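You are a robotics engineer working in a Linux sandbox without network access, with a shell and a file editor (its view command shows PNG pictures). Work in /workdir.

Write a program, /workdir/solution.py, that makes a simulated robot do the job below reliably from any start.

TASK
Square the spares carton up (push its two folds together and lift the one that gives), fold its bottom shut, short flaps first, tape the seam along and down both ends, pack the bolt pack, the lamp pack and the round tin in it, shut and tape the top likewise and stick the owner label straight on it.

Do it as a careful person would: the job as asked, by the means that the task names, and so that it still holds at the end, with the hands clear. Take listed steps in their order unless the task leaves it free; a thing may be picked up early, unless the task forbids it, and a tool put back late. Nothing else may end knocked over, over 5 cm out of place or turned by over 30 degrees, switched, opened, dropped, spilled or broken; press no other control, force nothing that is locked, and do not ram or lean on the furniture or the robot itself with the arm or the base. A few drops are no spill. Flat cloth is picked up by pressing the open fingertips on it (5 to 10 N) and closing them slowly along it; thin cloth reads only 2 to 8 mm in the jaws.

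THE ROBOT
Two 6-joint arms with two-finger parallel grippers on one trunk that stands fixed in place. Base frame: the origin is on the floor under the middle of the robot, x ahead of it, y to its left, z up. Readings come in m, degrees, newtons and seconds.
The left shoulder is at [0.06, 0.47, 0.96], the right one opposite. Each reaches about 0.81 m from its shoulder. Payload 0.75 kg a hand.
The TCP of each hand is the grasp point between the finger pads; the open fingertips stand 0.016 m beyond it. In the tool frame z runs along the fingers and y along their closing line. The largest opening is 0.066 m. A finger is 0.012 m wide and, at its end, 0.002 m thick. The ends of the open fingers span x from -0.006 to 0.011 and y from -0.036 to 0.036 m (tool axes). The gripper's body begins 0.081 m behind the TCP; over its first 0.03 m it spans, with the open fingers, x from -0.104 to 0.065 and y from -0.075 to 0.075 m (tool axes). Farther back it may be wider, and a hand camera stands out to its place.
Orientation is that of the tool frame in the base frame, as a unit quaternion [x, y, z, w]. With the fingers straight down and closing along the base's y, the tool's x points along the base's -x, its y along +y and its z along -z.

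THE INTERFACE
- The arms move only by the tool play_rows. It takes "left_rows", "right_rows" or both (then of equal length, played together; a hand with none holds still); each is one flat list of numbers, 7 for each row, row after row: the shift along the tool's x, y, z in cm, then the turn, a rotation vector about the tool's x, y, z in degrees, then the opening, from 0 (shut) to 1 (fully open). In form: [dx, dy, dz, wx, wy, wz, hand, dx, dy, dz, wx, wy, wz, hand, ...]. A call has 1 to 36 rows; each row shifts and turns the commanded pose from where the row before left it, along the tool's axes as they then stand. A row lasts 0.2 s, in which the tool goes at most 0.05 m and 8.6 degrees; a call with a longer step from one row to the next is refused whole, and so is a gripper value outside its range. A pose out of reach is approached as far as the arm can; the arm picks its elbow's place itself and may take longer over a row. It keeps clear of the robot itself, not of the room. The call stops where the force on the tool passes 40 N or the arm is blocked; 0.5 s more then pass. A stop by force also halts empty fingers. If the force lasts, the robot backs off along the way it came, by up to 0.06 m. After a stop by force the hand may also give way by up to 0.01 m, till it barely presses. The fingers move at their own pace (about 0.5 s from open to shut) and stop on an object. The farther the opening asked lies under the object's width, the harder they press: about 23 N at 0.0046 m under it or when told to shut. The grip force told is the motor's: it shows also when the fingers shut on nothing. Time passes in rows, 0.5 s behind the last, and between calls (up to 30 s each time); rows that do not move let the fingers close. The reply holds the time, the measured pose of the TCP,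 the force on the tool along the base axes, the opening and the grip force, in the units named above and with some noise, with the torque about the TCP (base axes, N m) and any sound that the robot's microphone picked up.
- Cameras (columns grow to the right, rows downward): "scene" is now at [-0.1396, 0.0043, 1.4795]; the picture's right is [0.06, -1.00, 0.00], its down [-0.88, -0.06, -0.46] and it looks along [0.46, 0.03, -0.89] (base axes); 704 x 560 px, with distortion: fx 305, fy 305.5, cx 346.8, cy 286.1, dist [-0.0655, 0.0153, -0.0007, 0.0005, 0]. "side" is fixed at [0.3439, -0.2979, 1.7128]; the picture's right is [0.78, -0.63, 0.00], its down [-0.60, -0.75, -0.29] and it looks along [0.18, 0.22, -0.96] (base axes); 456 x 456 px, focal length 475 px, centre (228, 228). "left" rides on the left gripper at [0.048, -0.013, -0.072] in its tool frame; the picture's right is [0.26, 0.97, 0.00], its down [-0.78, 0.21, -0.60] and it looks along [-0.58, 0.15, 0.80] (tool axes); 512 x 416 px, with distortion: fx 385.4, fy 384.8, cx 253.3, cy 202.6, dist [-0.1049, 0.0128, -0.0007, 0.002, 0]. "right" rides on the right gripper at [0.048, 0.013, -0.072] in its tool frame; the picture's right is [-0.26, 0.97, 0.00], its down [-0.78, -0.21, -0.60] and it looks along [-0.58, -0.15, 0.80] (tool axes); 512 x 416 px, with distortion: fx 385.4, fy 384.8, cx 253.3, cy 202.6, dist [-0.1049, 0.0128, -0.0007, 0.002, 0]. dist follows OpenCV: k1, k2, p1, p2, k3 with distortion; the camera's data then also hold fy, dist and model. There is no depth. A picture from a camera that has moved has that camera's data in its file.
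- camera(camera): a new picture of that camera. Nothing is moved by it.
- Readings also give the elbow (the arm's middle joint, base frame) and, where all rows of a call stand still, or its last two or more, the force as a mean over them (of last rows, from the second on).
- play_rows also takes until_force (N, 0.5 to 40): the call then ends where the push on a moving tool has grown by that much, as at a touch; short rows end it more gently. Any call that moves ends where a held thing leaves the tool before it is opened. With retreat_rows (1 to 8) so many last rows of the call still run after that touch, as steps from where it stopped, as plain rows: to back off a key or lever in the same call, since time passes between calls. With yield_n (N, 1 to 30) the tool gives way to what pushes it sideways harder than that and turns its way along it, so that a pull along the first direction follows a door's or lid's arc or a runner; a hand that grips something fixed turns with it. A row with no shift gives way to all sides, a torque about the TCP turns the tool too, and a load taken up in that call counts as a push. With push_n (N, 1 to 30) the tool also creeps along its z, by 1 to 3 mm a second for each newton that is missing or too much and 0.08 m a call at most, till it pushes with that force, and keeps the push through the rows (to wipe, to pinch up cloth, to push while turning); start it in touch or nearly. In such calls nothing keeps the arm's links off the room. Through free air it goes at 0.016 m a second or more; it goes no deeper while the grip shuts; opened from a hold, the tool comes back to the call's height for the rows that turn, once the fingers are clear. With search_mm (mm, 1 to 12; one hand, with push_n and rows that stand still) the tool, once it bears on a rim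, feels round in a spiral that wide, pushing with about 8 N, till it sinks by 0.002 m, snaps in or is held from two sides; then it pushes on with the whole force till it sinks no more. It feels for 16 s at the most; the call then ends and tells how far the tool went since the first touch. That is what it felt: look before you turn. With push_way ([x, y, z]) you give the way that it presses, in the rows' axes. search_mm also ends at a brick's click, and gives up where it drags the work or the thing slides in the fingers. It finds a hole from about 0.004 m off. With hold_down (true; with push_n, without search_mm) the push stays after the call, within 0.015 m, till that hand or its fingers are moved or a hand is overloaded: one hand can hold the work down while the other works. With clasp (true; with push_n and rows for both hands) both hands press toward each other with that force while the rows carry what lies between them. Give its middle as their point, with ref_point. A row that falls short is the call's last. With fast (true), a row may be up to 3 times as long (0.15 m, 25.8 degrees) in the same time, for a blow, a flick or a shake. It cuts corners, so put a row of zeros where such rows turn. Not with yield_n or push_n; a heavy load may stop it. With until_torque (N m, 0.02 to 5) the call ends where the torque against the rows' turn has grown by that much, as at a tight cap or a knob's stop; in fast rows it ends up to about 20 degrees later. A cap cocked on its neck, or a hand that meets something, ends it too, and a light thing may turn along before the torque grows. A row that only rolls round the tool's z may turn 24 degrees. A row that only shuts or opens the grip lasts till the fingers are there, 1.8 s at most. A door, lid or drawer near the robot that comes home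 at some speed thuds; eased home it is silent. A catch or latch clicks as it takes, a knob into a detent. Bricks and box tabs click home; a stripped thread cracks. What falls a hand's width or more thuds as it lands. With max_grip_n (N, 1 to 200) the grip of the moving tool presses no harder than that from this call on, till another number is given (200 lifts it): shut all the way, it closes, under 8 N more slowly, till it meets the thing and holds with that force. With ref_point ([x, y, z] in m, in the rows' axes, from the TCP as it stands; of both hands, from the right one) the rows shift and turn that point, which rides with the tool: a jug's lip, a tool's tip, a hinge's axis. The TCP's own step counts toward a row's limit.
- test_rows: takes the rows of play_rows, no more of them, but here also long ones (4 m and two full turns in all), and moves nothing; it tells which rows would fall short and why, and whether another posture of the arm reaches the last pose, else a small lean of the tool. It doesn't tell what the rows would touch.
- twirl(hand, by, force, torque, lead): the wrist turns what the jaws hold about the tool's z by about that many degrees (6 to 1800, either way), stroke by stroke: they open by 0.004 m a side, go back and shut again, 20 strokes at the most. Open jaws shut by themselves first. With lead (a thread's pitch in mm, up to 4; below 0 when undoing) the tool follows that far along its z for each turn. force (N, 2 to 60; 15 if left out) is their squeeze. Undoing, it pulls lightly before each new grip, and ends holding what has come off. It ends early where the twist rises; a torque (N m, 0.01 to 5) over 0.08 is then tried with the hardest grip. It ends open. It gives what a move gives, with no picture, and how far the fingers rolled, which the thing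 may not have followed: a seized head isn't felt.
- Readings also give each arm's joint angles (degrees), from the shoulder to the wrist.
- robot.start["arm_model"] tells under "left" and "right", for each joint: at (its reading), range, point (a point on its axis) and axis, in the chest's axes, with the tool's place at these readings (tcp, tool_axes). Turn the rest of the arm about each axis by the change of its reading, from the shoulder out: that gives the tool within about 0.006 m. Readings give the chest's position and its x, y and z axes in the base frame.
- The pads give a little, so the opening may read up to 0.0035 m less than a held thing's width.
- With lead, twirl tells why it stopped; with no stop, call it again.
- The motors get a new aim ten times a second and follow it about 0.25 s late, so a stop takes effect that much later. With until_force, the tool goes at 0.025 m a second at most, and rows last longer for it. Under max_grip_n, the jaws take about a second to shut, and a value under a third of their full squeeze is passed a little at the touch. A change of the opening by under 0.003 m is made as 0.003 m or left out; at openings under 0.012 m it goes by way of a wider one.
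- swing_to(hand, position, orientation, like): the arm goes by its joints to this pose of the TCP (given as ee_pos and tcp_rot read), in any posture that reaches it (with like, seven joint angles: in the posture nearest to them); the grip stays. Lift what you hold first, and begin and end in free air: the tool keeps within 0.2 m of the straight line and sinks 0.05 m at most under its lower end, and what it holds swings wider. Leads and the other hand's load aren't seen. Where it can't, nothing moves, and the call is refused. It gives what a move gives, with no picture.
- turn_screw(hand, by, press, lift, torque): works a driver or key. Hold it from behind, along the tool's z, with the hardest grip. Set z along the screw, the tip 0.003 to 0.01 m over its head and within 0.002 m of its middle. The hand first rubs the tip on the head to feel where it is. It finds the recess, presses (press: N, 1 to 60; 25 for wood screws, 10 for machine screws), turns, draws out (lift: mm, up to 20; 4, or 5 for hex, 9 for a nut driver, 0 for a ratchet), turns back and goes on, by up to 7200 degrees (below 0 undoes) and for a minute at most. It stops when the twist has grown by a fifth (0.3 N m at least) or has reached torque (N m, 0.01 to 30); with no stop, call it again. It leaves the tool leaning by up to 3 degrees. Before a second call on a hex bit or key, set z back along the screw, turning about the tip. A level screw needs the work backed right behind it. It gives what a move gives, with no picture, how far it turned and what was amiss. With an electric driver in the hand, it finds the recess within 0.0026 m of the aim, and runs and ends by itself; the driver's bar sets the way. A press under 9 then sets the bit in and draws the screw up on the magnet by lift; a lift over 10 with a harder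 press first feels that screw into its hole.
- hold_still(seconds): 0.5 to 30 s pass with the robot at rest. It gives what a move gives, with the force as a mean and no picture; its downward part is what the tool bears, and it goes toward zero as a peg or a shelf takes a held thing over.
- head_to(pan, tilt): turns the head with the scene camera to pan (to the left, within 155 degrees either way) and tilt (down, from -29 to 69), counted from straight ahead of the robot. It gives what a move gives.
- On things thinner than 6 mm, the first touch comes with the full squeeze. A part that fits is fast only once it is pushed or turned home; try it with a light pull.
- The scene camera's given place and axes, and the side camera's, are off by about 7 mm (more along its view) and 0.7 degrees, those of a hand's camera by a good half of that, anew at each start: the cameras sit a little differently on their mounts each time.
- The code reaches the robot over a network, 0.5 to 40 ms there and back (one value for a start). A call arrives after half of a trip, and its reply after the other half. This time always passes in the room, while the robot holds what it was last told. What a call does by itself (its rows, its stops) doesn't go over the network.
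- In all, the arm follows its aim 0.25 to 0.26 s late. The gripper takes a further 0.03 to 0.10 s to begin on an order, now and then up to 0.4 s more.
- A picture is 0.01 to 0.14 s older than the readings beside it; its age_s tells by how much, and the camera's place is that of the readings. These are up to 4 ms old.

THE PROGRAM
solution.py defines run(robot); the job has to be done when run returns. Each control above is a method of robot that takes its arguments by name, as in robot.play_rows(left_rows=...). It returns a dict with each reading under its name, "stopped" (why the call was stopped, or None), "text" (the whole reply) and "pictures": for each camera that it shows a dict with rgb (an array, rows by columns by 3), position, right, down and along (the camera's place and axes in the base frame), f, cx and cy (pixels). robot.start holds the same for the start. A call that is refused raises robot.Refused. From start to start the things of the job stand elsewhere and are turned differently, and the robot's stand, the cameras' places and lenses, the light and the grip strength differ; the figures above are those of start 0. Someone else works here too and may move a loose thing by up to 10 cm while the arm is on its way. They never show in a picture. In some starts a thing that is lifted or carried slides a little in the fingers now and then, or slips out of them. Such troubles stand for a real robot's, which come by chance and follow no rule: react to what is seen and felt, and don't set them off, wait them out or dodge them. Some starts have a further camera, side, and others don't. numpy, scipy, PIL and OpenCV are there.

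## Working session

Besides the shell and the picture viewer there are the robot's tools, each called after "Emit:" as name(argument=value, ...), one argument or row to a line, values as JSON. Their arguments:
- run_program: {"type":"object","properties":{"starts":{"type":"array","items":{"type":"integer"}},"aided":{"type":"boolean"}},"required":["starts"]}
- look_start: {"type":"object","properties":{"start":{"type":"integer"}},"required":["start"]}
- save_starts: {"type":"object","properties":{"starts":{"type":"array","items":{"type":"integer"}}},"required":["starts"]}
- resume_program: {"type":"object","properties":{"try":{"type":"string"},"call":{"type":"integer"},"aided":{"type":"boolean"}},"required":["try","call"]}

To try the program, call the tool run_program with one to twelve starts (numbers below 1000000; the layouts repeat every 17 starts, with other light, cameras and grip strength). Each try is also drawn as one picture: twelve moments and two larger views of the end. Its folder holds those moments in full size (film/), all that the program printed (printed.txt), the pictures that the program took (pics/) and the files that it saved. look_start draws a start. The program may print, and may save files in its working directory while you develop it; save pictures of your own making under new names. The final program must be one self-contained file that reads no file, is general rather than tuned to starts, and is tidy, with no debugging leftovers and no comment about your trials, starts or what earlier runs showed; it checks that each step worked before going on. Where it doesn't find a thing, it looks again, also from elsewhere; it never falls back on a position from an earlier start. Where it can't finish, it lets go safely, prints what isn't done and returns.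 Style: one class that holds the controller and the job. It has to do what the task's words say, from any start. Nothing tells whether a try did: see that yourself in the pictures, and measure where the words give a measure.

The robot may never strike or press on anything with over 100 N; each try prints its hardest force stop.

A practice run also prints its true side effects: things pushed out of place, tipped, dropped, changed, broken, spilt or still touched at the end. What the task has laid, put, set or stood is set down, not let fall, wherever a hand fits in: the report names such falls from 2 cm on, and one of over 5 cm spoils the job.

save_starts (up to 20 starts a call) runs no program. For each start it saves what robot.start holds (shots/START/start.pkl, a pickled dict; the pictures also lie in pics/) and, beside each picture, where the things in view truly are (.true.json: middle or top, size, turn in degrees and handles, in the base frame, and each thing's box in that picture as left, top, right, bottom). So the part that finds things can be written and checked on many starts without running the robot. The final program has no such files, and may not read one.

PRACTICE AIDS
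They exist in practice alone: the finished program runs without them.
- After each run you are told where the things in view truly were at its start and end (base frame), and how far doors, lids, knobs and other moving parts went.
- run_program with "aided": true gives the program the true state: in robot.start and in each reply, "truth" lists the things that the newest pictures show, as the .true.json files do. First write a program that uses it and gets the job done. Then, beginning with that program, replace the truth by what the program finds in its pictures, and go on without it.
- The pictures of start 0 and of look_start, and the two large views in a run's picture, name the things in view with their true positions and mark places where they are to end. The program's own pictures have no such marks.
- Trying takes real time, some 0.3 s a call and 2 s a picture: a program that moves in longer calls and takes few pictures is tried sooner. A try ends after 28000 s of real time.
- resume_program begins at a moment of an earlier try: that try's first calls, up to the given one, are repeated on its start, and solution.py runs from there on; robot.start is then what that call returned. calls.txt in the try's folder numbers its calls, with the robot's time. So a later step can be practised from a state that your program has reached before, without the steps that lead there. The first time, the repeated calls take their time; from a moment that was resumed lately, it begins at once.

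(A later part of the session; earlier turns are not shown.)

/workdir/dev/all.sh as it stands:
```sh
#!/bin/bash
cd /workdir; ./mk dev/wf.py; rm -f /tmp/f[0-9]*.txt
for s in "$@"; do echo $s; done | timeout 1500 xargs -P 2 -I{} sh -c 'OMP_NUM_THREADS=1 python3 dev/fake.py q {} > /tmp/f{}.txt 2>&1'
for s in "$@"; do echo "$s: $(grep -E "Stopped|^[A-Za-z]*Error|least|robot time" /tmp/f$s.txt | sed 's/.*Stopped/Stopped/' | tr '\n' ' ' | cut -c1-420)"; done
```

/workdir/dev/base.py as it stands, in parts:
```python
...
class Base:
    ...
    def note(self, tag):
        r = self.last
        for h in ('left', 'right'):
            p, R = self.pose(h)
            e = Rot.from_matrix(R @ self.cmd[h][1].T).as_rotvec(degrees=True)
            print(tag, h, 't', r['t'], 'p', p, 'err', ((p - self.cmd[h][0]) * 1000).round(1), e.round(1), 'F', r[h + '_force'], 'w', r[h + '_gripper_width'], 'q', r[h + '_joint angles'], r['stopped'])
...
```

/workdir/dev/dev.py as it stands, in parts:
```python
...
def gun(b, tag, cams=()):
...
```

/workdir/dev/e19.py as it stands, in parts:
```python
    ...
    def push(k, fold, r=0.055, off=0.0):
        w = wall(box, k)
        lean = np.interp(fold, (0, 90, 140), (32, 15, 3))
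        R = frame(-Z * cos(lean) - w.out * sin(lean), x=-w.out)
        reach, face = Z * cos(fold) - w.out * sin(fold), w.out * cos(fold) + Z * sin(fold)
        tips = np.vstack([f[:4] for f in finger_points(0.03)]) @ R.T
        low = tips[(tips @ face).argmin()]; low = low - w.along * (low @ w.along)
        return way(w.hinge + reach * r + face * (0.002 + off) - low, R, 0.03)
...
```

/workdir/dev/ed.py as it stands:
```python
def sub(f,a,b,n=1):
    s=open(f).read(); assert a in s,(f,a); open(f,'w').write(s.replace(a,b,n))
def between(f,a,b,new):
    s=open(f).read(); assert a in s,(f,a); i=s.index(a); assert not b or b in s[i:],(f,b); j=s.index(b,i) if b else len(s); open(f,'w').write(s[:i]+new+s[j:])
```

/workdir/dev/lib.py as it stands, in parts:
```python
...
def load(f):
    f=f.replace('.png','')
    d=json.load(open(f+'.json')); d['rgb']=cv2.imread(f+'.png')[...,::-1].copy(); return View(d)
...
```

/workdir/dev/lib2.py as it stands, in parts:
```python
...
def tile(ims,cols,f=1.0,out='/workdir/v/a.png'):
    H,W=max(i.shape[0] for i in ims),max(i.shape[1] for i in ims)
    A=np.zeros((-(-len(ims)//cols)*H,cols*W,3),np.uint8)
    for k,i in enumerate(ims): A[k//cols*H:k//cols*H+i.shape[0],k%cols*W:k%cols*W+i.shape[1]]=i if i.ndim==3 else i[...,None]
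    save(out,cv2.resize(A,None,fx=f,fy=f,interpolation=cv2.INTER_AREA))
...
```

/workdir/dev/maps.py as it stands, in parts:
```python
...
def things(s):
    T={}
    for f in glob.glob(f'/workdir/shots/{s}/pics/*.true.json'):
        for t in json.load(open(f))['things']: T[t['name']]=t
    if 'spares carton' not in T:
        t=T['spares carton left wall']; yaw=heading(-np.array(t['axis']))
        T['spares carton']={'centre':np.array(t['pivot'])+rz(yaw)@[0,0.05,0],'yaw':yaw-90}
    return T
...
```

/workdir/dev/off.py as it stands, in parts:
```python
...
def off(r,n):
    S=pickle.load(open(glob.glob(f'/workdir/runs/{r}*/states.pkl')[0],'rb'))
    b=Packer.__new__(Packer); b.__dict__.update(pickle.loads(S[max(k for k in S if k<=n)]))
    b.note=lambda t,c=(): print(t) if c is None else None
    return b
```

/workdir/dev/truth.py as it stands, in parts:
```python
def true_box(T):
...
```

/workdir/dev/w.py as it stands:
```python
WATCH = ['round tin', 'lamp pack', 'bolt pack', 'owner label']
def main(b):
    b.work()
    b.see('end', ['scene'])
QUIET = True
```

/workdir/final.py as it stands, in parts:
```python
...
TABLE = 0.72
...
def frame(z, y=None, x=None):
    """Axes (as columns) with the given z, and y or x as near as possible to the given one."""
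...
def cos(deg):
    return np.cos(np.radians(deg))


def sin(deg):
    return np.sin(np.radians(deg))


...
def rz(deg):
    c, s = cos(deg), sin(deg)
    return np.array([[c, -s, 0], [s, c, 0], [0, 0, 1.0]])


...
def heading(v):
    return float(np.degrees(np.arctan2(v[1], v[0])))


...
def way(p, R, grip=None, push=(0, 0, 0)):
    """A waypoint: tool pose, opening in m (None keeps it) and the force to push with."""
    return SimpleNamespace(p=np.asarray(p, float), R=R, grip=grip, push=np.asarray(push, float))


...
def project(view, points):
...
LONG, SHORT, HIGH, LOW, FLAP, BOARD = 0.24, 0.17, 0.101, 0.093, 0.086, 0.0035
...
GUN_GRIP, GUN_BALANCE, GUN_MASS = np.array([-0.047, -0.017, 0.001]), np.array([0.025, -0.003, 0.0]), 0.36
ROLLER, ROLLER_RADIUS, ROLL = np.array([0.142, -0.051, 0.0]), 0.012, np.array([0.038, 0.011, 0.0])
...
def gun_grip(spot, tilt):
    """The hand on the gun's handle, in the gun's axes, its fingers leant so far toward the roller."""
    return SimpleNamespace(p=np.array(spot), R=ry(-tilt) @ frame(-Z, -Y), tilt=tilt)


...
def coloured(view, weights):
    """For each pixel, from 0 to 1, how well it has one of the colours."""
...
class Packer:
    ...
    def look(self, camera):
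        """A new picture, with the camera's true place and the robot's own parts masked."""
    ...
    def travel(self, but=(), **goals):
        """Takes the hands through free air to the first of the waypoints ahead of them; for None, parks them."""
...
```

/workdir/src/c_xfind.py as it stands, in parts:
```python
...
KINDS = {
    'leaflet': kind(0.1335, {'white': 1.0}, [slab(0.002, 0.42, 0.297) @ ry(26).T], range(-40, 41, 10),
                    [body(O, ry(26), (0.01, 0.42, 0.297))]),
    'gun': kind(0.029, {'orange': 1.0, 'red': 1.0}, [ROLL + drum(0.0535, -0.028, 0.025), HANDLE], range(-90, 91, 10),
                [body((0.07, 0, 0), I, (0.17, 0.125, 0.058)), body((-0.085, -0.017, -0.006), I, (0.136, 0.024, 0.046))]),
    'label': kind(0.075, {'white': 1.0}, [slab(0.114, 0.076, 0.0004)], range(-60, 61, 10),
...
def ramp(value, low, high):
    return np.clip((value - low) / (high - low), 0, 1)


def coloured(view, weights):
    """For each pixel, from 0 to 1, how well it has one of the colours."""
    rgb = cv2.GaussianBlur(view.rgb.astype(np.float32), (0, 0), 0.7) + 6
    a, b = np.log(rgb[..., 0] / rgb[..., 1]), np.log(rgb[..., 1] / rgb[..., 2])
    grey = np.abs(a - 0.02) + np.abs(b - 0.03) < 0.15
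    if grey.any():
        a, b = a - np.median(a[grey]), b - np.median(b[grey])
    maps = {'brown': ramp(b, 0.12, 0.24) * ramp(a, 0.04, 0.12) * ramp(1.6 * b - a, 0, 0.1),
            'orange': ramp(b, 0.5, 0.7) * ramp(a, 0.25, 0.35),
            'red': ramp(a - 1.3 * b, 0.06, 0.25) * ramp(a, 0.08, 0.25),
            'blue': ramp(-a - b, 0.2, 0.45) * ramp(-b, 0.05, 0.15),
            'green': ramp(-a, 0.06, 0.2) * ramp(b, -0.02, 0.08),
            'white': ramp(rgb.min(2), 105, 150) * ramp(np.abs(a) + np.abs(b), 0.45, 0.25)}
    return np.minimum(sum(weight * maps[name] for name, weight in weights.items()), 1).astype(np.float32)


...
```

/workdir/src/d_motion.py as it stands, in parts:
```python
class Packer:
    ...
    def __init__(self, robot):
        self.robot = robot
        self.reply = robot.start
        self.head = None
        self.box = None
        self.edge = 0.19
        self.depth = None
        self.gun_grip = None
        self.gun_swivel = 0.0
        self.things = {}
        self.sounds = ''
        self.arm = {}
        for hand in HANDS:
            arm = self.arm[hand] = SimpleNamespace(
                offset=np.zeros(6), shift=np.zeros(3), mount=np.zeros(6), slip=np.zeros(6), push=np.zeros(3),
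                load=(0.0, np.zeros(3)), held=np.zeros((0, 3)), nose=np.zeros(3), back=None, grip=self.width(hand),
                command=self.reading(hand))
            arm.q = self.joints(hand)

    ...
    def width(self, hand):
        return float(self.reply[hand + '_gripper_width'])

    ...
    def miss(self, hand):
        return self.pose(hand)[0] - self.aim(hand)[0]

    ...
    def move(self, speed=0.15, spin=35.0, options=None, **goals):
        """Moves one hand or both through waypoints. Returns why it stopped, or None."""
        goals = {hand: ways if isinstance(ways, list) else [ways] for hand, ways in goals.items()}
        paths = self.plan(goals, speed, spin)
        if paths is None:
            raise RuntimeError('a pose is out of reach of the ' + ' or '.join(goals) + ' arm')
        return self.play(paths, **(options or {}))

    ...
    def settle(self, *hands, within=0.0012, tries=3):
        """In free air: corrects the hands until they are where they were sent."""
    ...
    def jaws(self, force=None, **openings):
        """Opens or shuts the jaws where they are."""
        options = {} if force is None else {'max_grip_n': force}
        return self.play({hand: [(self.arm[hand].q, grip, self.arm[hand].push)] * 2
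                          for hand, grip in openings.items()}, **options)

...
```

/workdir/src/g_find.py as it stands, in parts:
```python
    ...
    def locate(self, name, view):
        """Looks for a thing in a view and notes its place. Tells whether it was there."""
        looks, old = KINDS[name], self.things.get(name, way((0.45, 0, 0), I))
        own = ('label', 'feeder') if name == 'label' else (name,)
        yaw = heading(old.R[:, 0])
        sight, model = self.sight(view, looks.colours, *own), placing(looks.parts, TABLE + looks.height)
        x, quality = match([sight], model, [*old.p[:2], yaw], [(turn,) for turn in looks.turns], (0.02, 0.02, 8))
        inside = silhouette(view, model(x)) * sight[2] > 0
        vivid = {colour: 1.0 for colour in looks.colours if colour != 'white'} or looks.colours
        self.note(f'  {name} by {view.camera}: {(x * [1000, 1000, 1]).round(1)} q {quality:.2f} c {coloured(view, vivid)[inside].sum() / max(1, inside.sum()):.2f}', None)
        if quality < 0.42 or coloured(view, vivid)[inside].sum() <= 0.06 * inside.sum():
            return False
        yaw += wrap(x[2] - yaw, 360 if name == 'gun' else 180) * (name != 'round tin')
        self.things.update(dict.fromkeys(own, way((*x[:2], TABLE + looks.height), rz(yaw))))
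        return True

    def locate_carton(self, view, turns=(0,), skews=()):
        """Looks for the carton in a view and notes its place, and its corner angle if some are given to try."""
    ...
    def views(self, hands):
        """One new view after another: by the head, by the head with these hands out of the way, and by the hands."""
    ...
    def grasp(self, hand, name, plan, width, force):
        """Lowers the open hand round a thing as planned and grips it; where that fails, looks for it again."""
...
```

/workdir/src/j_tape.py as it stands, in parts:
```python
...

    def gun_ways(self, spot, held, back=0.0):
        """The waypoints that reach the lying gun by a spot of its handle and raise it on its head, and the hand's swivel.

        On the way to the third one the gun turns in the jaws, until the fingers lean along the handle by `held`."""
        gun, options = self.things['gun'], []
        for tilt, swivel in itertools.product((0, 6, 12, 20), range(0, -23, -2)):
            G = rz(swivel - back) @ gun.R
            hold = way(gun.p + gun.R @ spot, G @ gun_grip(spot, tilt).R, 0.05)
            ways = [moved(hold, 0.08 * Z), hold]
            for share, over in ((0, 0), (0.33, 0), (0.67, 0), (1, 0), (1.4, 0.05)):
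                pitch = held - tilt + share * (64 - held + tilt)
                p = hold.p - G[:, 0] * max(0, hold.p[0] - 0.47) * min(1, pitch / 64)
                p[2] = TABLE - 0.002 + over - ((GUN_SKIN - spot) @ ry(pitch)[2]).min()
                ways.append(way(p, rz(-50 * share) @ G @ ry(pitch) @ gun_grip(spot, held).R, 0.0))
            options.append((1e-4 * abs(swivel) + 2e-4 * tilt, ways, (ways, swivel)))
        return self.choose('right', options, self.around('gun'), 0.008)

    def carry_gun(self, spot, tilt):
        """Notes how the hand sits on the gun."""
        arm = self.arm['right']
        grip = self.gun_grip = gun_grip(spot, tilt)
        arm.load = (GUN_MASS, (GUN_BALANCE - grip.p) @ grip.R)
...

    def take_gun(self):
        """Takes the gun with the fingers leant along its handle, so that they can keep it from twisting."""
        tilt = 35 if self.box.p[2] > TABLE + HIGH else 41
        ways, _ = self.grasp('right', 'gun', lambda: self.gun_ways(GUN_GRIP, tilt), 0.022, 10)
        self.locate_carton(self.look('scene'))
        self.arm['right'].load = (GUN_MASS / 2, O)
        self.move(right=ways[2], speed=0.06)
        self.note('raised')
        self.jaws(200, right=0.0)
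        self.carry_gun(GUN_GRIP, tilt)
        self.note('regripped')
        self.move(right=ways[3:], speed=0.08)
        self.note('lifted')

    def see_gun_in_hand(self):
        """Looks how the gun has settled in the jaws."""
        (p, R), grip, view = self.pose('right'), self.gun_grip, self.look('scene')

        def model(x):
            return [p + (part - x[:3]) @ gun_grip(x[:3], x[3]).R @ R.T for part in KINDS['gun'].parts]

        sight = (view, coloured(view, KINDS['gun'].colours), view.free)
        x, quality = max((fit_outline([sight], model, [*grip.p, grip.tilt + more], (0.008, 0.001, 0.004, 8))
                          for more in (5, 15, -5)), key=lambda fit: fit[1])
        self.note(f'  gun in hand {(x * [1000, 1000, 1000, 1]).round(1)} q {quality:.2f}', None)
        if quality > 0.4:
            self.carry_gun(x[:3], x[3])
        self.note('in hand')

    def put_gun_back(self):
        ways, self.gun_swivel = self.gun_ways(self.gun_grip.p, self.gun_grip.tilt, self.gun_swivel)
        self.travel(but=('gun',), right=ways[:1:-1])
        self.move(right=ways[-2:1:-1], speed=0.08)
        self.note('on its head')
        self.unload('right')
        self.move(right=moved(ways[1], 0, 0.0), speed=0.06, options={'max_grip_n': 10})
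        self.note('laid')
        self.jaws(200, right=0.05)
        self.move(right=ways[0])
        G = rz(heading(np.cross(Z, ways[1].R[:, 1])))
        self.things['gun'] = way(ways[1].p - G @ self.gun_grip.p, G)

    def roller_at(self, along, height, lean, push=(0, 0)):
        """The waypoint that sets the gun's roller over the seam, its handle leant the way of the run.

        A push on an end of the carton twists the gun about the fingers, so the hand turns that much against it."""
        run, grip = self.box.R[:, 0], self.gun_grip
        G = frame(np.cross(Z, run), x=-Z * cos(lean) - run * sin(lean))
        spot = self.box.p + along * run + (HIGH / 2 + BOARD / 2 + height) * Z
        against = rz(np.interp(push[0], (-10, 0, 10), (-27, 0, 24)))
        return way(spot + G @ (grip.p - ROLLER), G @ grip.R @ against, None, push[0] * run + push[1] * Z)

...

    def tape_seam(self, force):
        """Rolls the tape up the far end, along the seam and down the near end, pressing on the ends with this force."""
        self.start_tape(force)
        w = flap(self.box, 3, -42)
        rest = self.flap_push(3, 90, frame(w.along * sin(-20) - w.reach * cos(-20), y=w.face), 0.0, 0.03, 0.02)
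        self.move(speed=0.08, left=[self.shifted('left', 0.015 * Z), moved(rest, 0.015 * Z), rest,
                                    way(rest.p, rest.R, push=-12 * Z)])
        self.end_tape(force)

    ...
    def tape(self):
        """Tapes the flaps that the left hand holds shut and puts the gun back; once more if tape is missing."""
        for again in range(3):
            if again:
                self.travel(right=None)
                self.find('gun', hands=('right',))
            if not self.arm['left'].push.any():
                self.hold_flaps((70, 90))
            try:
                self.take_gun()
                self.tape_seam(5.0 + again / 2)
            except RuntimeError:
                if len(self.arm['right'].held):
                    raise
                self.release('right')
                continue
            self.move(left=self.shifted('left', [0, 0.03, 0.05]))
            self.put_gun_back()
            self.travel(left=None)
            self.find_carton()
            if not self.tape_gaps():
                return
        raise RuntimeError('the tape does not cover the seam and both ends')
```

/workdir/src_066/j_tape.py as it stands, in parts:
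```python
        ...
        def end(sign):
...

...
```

```bash
cd /workdir && cat > /tmp/e.py <<'EOF'
exec(open('dev/ed.py').read())
f='src/j_tape.py'
sub(f,"def gun_ways(self, spot, held, back=0.0):","def gun_ways(self, spot, held):")
sub(f,"range(0, -23, -2)):\n            G = rz(swivel - back) @ gun.R","range(0, -43, -2)):\n            G = rz(swivel) @ gun.R")
between(f,"    def take_gun(self):","        self.locate_carton(self.look('scene'))",'''    def leave_gun(self, ways, spot):
        """Lets go of the lying gun, held by a spot of its handle, and notes its place."""
        self.jaws(200, right=0.05)
        self.move(right=ways[0])
        G = rz(heading(np.cross(Z, ways[1].R[:, 1])))
        self.things['gun'] = way(ways[1].p - G @ spot, G)

    def take_gun(self):
        """Takes the gun with the fingers leant along its handle, so that they can keep it from twisting.

        If it lies far from any heading that the wrist can take, a first grip turns it."""
        tilt, spot = 35 if self.box.p[2] > TABLE + HIGH else 41, GUN_GRIP - 0.018 * X
        if self.gun_ways(GUN_GRIP, tilt)[1] < -20:
            self.leave_gun(self.grasp('right', 'gun', lambda: self.gun_ways(spot, tilt), 0.022, 200)[0], spot)
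        ways, _ = self.grasp('right', 'gun', lambda: self.gun_ways(GUN_GRIP, tilt), 0.022, 10)
''')
sub(f,"ways, self.gun_swivel = self.gun_ways(self.gun_grip.p, self.gun_grip.tilt, self.gun_swivel)","ways, _ = self.gun_ways(self.gun_grip.p, self.gun_grip.tilt)")
sub(f,'''        self.note('laid')
        self.jaws(200, right=0.05)
        self.move(right=ways[0])
        G = rz(heading(np.cross(Z, ways[1].R[:, 1])))
        self.things['gun'] = way(ways[1].p - G @ self.gun_grip.p, G)
''','''        self.note('laid')
        self.leave_gun(ways, self.gun_grip.p)
''')
sub(f,'''        """Looks how the gun has settled in the jaws."""''','''        """Looks how the gun has settled in the jaws; it never slides back into them."""''')
sub(f,"            self.carry_gun(x[:3], x[3])\n","            self.carry_gun([np.clip(x[0], -0.07, min(grip.p[0] - 0.003, -0.053)), *x[1:3]], x[3])\n")
between(f,"    def roller_at(","    def tape_seam(",'''    def roller_at(self, along, height, lean, push=(0, 0), across=0.0):
        """The waypoint that sets the gun's roller over the seam, its handle leant the way of the run.

        A push on an end of the carton twists the gun about the fingers, so the hand turns that much against it."""
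        run, grip = self.box.R[:, 0], self.gun_grip
        G = frame(np.cross(Z, run), x=-Z * cos(lean) - run * sin(lean))
        spot = self.box.p + self.box.R @ [along, across, HIGH / 2 + BOARD / 2 + height]
        return way(spot + G @ (grip.p - ROLLER), G @ grip.R @ rz(2.4 * push[0]), None, push[0] * run + push[1] * Z)

    def roll(self, *stops, speed=0.04):
        """Takes the roller through stops given as for roller_at. Tells whether the gun is then untwisted."""
        self.move(speed=speed, spin=22, right=[self.roller_at(*stop) for stop in stops])
        self.note(f'{np.round(stops[-1][:3], 3)}')
        return self.width('right') < 0.0227

    def stray(self):
        """How far the pressed roller lies beside the seam; the twist that takes it there also spreads the jaws."""
        return np.interp(self.width('right'), (0.0228, 0.0236, 0.0256, 0.0265), (-0.014, -0.002, 0.011, 0.016))

    def start_tape(self, force):
        """Lays the tape up the far end and onto the top, clear of the step where the long flaps end.

        With the roller on the top, the hand's height tells how far the gun stands out of it."""
        r, far = ROLLER_RADIUS, -LONG / 2 - BOARD - ROLLER_RADIUS
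        beside = [(far - 0.02, 0.035, 24), (far - 0.02, -0.005, 16), (far - 0.015, -0.056, 8)]
        self.travel(but=('gun',), right=[self.roller_at(*stop) for stop in
                                         (*beside, (far, r, 0), (-far, r, 15), (-far, -0.06, 52))])
        self.see_gun_in_hand()
        self.roll(*beside, speed=0.1)
        self.settle('right')
        self.roll((far, -0.056, 8, (1, 0)), (far, -0.054, 14, (force, 0)))
        across = -self.stray()
        self.roll((far, -0.054, 14, (force, 0), across), (far, -0.01, 17, (force, 0), across))
        self.roll((far - 0.012, -0.002, 8), (far - 0.006, r + 0.016, 4))
        self.see_gun_in_hand()
        if not any(self.roll((far - 0.006, r + over, 4), (far + 0.027, r + over, 0), (far + 0.034, r, 0, (0.5, -6)))
                   for over in (0.016, 0.032)):
            raise RuntimeError('the gun catches on the carton')
        longer = np.clip(self.miss('right')[2] + 0.0015, -0.012, 0.022)
        self.carry_gun(self.gun_grip.p - longer * X, self.gun_grip.tilt)
        self.roll((far + 0.036, r, 0, (0.5, -7)), (-0.035, r, 0, (0.5, -7)))

    def end_tape(self, force):
        """Lays the tape on to the near end and down it, and cuts it with the blade."""
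        r, near = ROLLER_RADIUS, LONG / 2 + BOARD + ROLLER_RADIUS
        self.roll((near - 0.042, r, 4, (0.5, -7)), (near - 0.02, r, 12, (0, -4)), speed=0.05)
        if not any(self.roll((near + out - 0.01, r + out - 0.01, 35), (near + out, 0.002, 52), (near + out, -0.026, 56))
                   for out in (0.01, 0.024)):
            raise RuntimeError('the gun catches on the carton')
        self.roll((near, -0.027, 56, (-1, 0)), (near, -0.034, 50, (-force, 0)))
        press = ((-force, 0), -self.stray())
        self.roll((near, -0.032, 50, *press), (near, -0.022, 50, *press))
        self.roll((near, -0.062, 49, *press), speed=0.03)
        for lean in (42, 37, 32, 27):
            self.roll((near + 3e-4 * (42 - lean), -0.062, lean, (-4.5, 0), press[1]))
            if 'snap' in self.sounds:
                break
        self.roll((near + 0.04, -0.052, 40), (near + 0.05, 0.04, 20), speed=0.08)

''')
sub(f,"                if len(self.arm['right'].held):\n                    raise","                if len(self.arm['right'].held) or again == 2:\n                    raise")
sub('src/d_motion.py',"        self.gun_swivel = 0.0\n","")
sub('src/c_xfind.py',"'white': ramp(rgb.min(2), 105, 150) * ramp(np.abs(a) + np.abs(b), 0.45, 0.25)}","'white': ramp(rgb.min(2) / bright, 0.53, 0.75) * ramp(np.abs(a) + np.abs(b), 0.45, 0.25)}")
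sub('src/c_xfind.py',"    maps = {'brown'","    bright = np.clip(np.percentile(rgb.min(2), 99.5), 135, 200)\n    maps = {'brown'")
sub('src/g_find.py',"""        sight, model = self.sight(view, looks.colours, *own), placing""","""        glare = {'brown': 1.0} if 'orange' in looks.colours and view.camera != 'scene' else {}
        sight, model = self.sight(view, {**looks.colours, **glare}, *own), placing""")
EOF
python3 /tmp/e.py; cat > dev/loc.py <<'EOF'
exec(open('/workdir/dev/off.py').read())
import sys,os
exec(open('/workdir/dev/truth.py').read())
NAMES={'gun':'red tape gun','label':'owner label','bolt pack':'bolt pack','lamp pack':'lamp pack','round tin':'round tin'}
for d in sorted(sum((glob.glob(f'/workdir/runs/{r}*/views.pkl') for r in sys.argv[1:]),[])):
    r=d.split('/')[-2]; V=pickle.load(open(d,'rb')); s=r+' '
    v=[v for v in V if v.camera=='scene' and v.n>=33][0]
    b=off(r,60); b.things={}; b.edge=getattr(b,'edge',.19); b.box=true_box(v.truth) or b.box
    msg=[]; b.note=lambda t,c=(): msg.append(t)
    for k in KINDS:
        ok=b.locate(k,v); t=v.truth.get(NAMES.get(k))
        s+=f"{k[:4]}{'' if ok else '!'} q{msg[-1].split(' q ')[1][1:4]}"+(f" e{np.linalg.norm(b.things[k].p[:2]-t['centre'][:2])*1000:.0f} " if ok and t else ' ')
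    s+='| br %d |'%np.percentile(v.rgb.min(2),99.5)
    g=[v for v in V if v.camera=='right' and 'red tape gun' in v.truth and v.n>60 and np.linalg.norm(v.tools['right'][0]-v.truth['red tape gun']['centre'])<.13 and v.truth['red tape gun']['centre'][2]<.755]
    for v in g[:2]+g[-2:]:
        t=v.truth['red tape gun']; b=off(r,v.n); b.edge=getattr(b,'edge',.19); b.note=lambda t,c=(): msg.append(t)
        ok=b.locate('gun',v); e=(b.things['gun'].p-t['centre'])@rz(t['yaw'])
        s+=f" {'' if ok else '!'}{e[0]*1000:.0f},{e[1]*1000:.0f}q{msg[-1].split(' q ')[1][1:4]}"
    print(s,flush=True)
EOF
timeout 550 python3 dev/loc.py 081 080 078
```

```text
078_start34 leaf q.00 gun q.94 labe q.00 e2 bolt q.68 e2 lamp q.60 e1 roun q.78 e3 | br 220 | -2,-3q.95 3,-3q.93 -2,-3q.93 3,-3q.89
078_start37 leaf q.00 gun q.93 e5 labe q.00 e3 bolt q.60 e6 lamp q.48 e19 roun q.86 e1 | br 210 | 3,4q.96 7,4q.94 2,5q.99 7,5q.92
078_start43 leaf q.00 gun q.88 e5 labe q.00 e1 bolt q.55 e1 lamp! q.21 roun q.67 e2 | br 216 | 4,1q.94 9,1q.93 5,2q.93 8,1q.95
078_start46 leaf q.00 gun q.92 labe q.00 e4 bolt q.77 e6 lamp q.84 e3 roun q.80 e7 | br 234 | 1,-2q.92 1,-2q.97 2,-1q.95 6,-1q.92
080_start37 leaf q.00 gun q.94 e5 labe q.00 e3 bolt q.53 e6 lamp q.51 e18 roun q.82 e1 | br 210 | 4,3q.97 8,3q.88 2,4q.94 8,4q.92
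080_start43 leaf q.00 gun q.87 e4 labe q.00 e1 bolt q.51 e1 lamp q.59 e5 roun q.70 e2 | br 216 | 4,2q.93 9,2q.90 4,4q.93 9,3q.96
080_start46 leaf q.00 gun q.91 labe q.00 e3 bolt q.77 e6 lamp q.83 e3 roun q.80 e7 | br 234 | 1,-2q.95 1,-3q.96 2,-1q.95 6,-0q.92
080_start57 leaf q.99 gun q.96 e2 labe q.00 e7 bolt q.90 e5 lamp q.54 e5 roun q.90 e8 | br 231 | -4,1q.98 -5,1q.98 -4,1q.97 1,1q.89
081_start18 leaf q.00 gun q.93 e8 labe q.00 e6 bolt q.70 e6 lamp q.56 e6 roun q.82 e5 | br 215 | -8,-5q.99 -9,-6q.92 -7,-7q.96 -4,-7q.96
081_start19 leaf q.00 gun q.94 e12 labe q.00 e7 bolt q.66 e6 lamp! q.41 roun q.80 e8 | br 141 |
081_start21 leaf q.94 gun q.93 e2 labe q.00 e2 bolt q.60 e2 lamp q.52 e1 roun q.88 e3 | br 226 | -3,0q.97 -3,-0q.92 -3,0q.95 1,0q.96
081_start25 leaf q.00 gun q.93 e5 labe q.00 e4 bolt q.68 e3 lamp q.74 e3 roun q.86 e4 | br 214 | -3,-4q.97 5,-4q.88 -3,-4q.97 1,-5q.94
081_start27 leaf q.00 gun q.91 e5 labe q.00 e5 bolt q.60 e7 lamp q.54 e5 roun q.82 e3 | br 215 |
081_start46 leaf q.00 gun q.91 labe q.00 e4 bolt q.77 e6 lamp q.90 e4 roun q.85 e7 | br 234 | 2,-2q.96 1,-3q.98 3,-2q.99 3,-2q.88
081_start56 leaf q.00 gun q.91 e5 labe q.00 e9 bolt q.87 e10 lamp q.61 e10 roun q.80 e9 | br 205 | -8,2q.95 -6,2q.92 -9,0q.93 -4,-0q.96
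081_start58 leaf q.00 gun q.89 e3 labe q.00 e2 bolt q.76 e3 lamp q.61 e3 roun q.84 e4 | br 218 | 4,-1q.94 5,-3q.94 4,-1q.91 6,-3q.97
```

```bash
cd /workdir && rm -f v/a.png; cat > /tmp/a.py <<'EOF'
exec(open('/workdir/dev/lib2.py').read())
ims=[];ms=[]
for r in ('081_start19','080_start37','078_start43','081_start21','081_start27','081_start46'):
    v=[v for v in views(r) if v.camera=='scene' and v.n>=33][0]; t=v.truth['lamp pack']
    u,w=project(v,t['centre']).round().astype(int).ravel(); c=coloured(v,KINDS['lamp pack'].colours)
    sl=np.s_[w-25:w+25,u-36:u+36]
    ims.append(cv2.resize(np.clip(v.rgb[sl]*1.3,0,255).astype(np.uint8),None,fx=3.5,fy=3.5,interpolation=cv2.INTER_NEAREST))
    ms.append(cv2.resize((c[sl]*255).astype(np.uint8),None,fx=3.5,fy=3.5,interpolation=cv2.INTER_NEAREST))
    print(r,v.rgb[w+6:w+11,u].tolist(),v.rgb[w-20,u])
tile(ims+ms,6)
EOF
python3 /tmp/a.py
```

```text
081_start19 [[52, 52, 50], [63, 61, 58], [53, 51, 48], [42, 39, 37], [36, 36, 33]] [31 27 26]
080_start37 [[85, 86, 89], [96, 95, 98], [84, 80, 83], [79, 78, 74], [114, 110, 104]] [60 58 55]
078_start43 [[58, 58, 61], [105, 101, 101], [122, 116, 111], [102, 97, 91], [60, 57, 52]] [74 70 67]
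081_start21 [[108, 108, 106], [136, 135, 132], [126, 125, 121], [90, 88, 82], [129, 125, 115]] [71 68 63]
081_start27 [[86, 83, 88], [96, 93, 91], [120, 116, 110], [107, 101, 98], [76, 70, 68]] [70 64 67]
081_start46 [[158, 150, 140], [119, 108, 97], [144, 132, 118], [122, 109, 91], [122, 109, 91]] [85 79 73]
```

View /workdir/v/a.png

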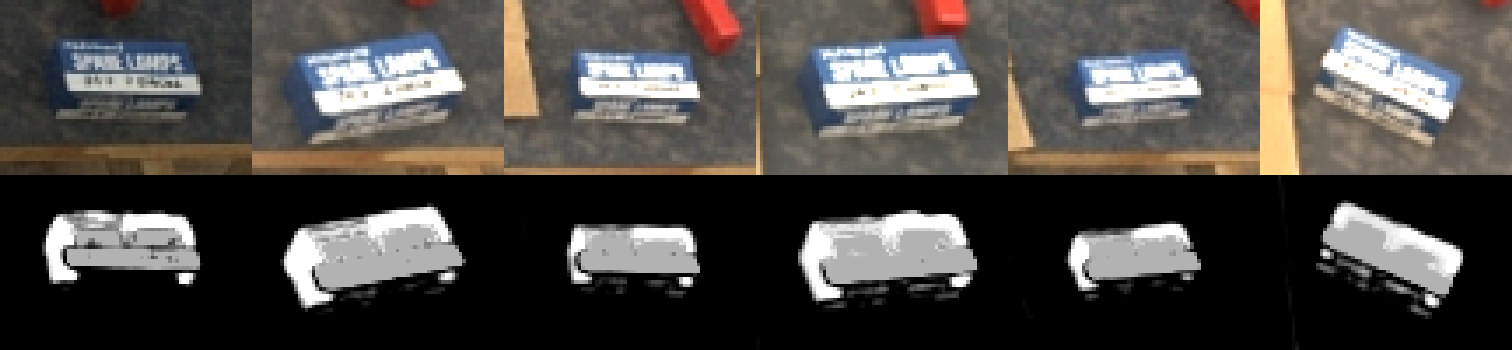

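```bash
cd /workdir && cat dev/fake.py | head -70; timeout 500 dev/all.sh 10 12 | cut -c1-200
```

```text
import sys, os, pickle, glob
os.makedirs('/tmp/fake', exist_ok=True); os.chdir('/tmp/fake')
exec(compile(open('/workdir/solution.py').read(), 'solution.py', 'exec'))
import linecache; linecache.cache['solution.py'] = (0, None, open('/workdir/solution.py').readlines(), 'solution.py')
class Fake:
    class Refused(Exception): pass
    def __init__(s):
        S = pickle.load(open(glob.glob(f'/workdir/runs/{RESUME[0]}*/states.pkl')[0], 'rb'))
        st = pickle.loads(S[max(n for n in S if n <= RESUME[1])])
        s.pics = pickle.load(open('/workdir/shots/0/start.pkl', 'rb'))['pictures']
        s.c = {h: list(st['arm'][h].command) + [st['arm'][h].grip, st['arm'][h].q] for h in HANDS}; s.t = 0
        s.start = s.reply()
    def reply(s):
        r = dict(stopped=None, text='', pictures=s.pics, t=s.t)
        for h, c in s.c.items():
            q = ik(h, c[0], c[1], c[3])
            if q is not None: c[3] = q
            r.update({h + '_ee_pos': c[0], h + '_tcp_rot': Rotation.from_matrix(c[1]).as_quat(), h + '_gripper_width': max(c[2], 0.003), h + '_force': np.zeros(3), h + '_moment': np.zeros(3), h + '_joint angles': np.insert(c[3], 2, 0)})
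        return r
    def play_rows(s, **k):
        for h, c in s.c.items():
            rows = np.reshape(k.get(h + '_rows', []), (-1, 7))
            for r in rows:
                c[:3] = c[0] + c[1] @ r[:3] / 100, c[1] @ turned(r[3:6]), r[6] * JAW
        s.t += 0.7 + 0.2 * max(len(k.get(h + '_rows', [])) for h in HANDS) / 7
        return s.reply()
    def swing_to(s, hand, position, orientation, like):
        s.c[hand][:2] = np.array(position), Rotation.from_quat(orientation).as_matrix(); s.c[hand][3] = np.delete(like, 2)
        return s.reply()
    def camera(s, **k): return s.reply()
    head_to = hold_still = camera
if len(sys.argv) < 2 or sys.argv[1] == "q": Dev.see = lambda self, tag, *a, **k: print(self.robot.n, tag, end=', ') or {}
LEAST = []; PALM = {}
_play = Dev.play
def _p(self, paths, **o):
    keep = {h: (self.arm[h].q, self.arm[h].grip) for h in HANDS}; m = 1
    for k in range(max(map(len, paths.values()))):
        for h, path in paths.items(): self.arm[h].q, self.arm[h].grip = path[min(k, len(path) - 1)][:2]
        m = min(m, self.room('left', self.arm['left'].q, self.arm['left'].grip, self.other_arm('left')), self.room('right', self.arm['right'].q, self.arm['right'].grip, self.other_arm('right')))
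        for h in paths:
            p, R = self.placed(h, self.arm[h].q)
            for i, part in [('tab', FURNITURE[0]), ('plat', FURNITURE[1])] + [(n[:4], part) for n in self.things for part in self.around('carton', *[m for m in self.things if m != n])]:
                g = min(gap(p + PALM_SKIN @ R.T, [part]), gap(self.links(h, self.arm[h].q), [part]) - 0.04)
                if g < 0.006: PALM[self.robot.n, h[0], i] = min(PALM.get((self.robot.n, h[0], i), 99), round(float(g) * 1000))
            for name in [n for n in self.things if not (n == 'gun' and h == 'right') and not sys._getframe(2).f_code.co_name in ('grasp', 'take_label')]:
                g = gap(p + np.vstack([finger_skin(self.arm[h].grip), self.arm[h].held]) @ R.T, self.around('carton', *[n for n in self.things if n != name]))
                if g < 0.006: PALM[self.robot.n, h[0].upper(), name] = min(PALM.get((self.robot.n, h[0].upper(), name), 99), round(float(g) * 1000))
    for h in HANDS: self.arm[h].q, self.arm[h].grip = keep[h]
    if m < 0.015: LEAST.append((self.robot.n, round(float(m), 3)))
    return _play(self, paths, **o)
Dev.play = _p
FAKE = True; QUIET = False
f = Fake(); t = time.time(); run(f); print('\nrobot time', round(f.t), 'cpu', round(time.time() - t))
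print('least', LEAST, ' '.join(f'{k[0]}{k[1]}.{k[2][:4]}{v}' for k, v in PALM.items() if v < 3))
10: robot time 583 cpu 21 least [(117, -0.009), (118, -0.042), (119, -0.036), (120, 0.011), (121, 0.01), (122, 0.011), (123, 0.004), (124, -0.001), (125, -0.005), (126, -0.009), (127, -0.006), (273, -
12: robot time 599 cpu 39 least [(123, -0.009), (124, -0.042), (125, -0.036), (126, 0.011), (127, 0.01), (128, 0.011), (129, 0.004), (130, -0.001), (131, -0.005), (132, -0.009), (133, -0.006), (279, -
```

```bash
cd /workdir && ./mk dev/w.py
```

```text
(no output)
```

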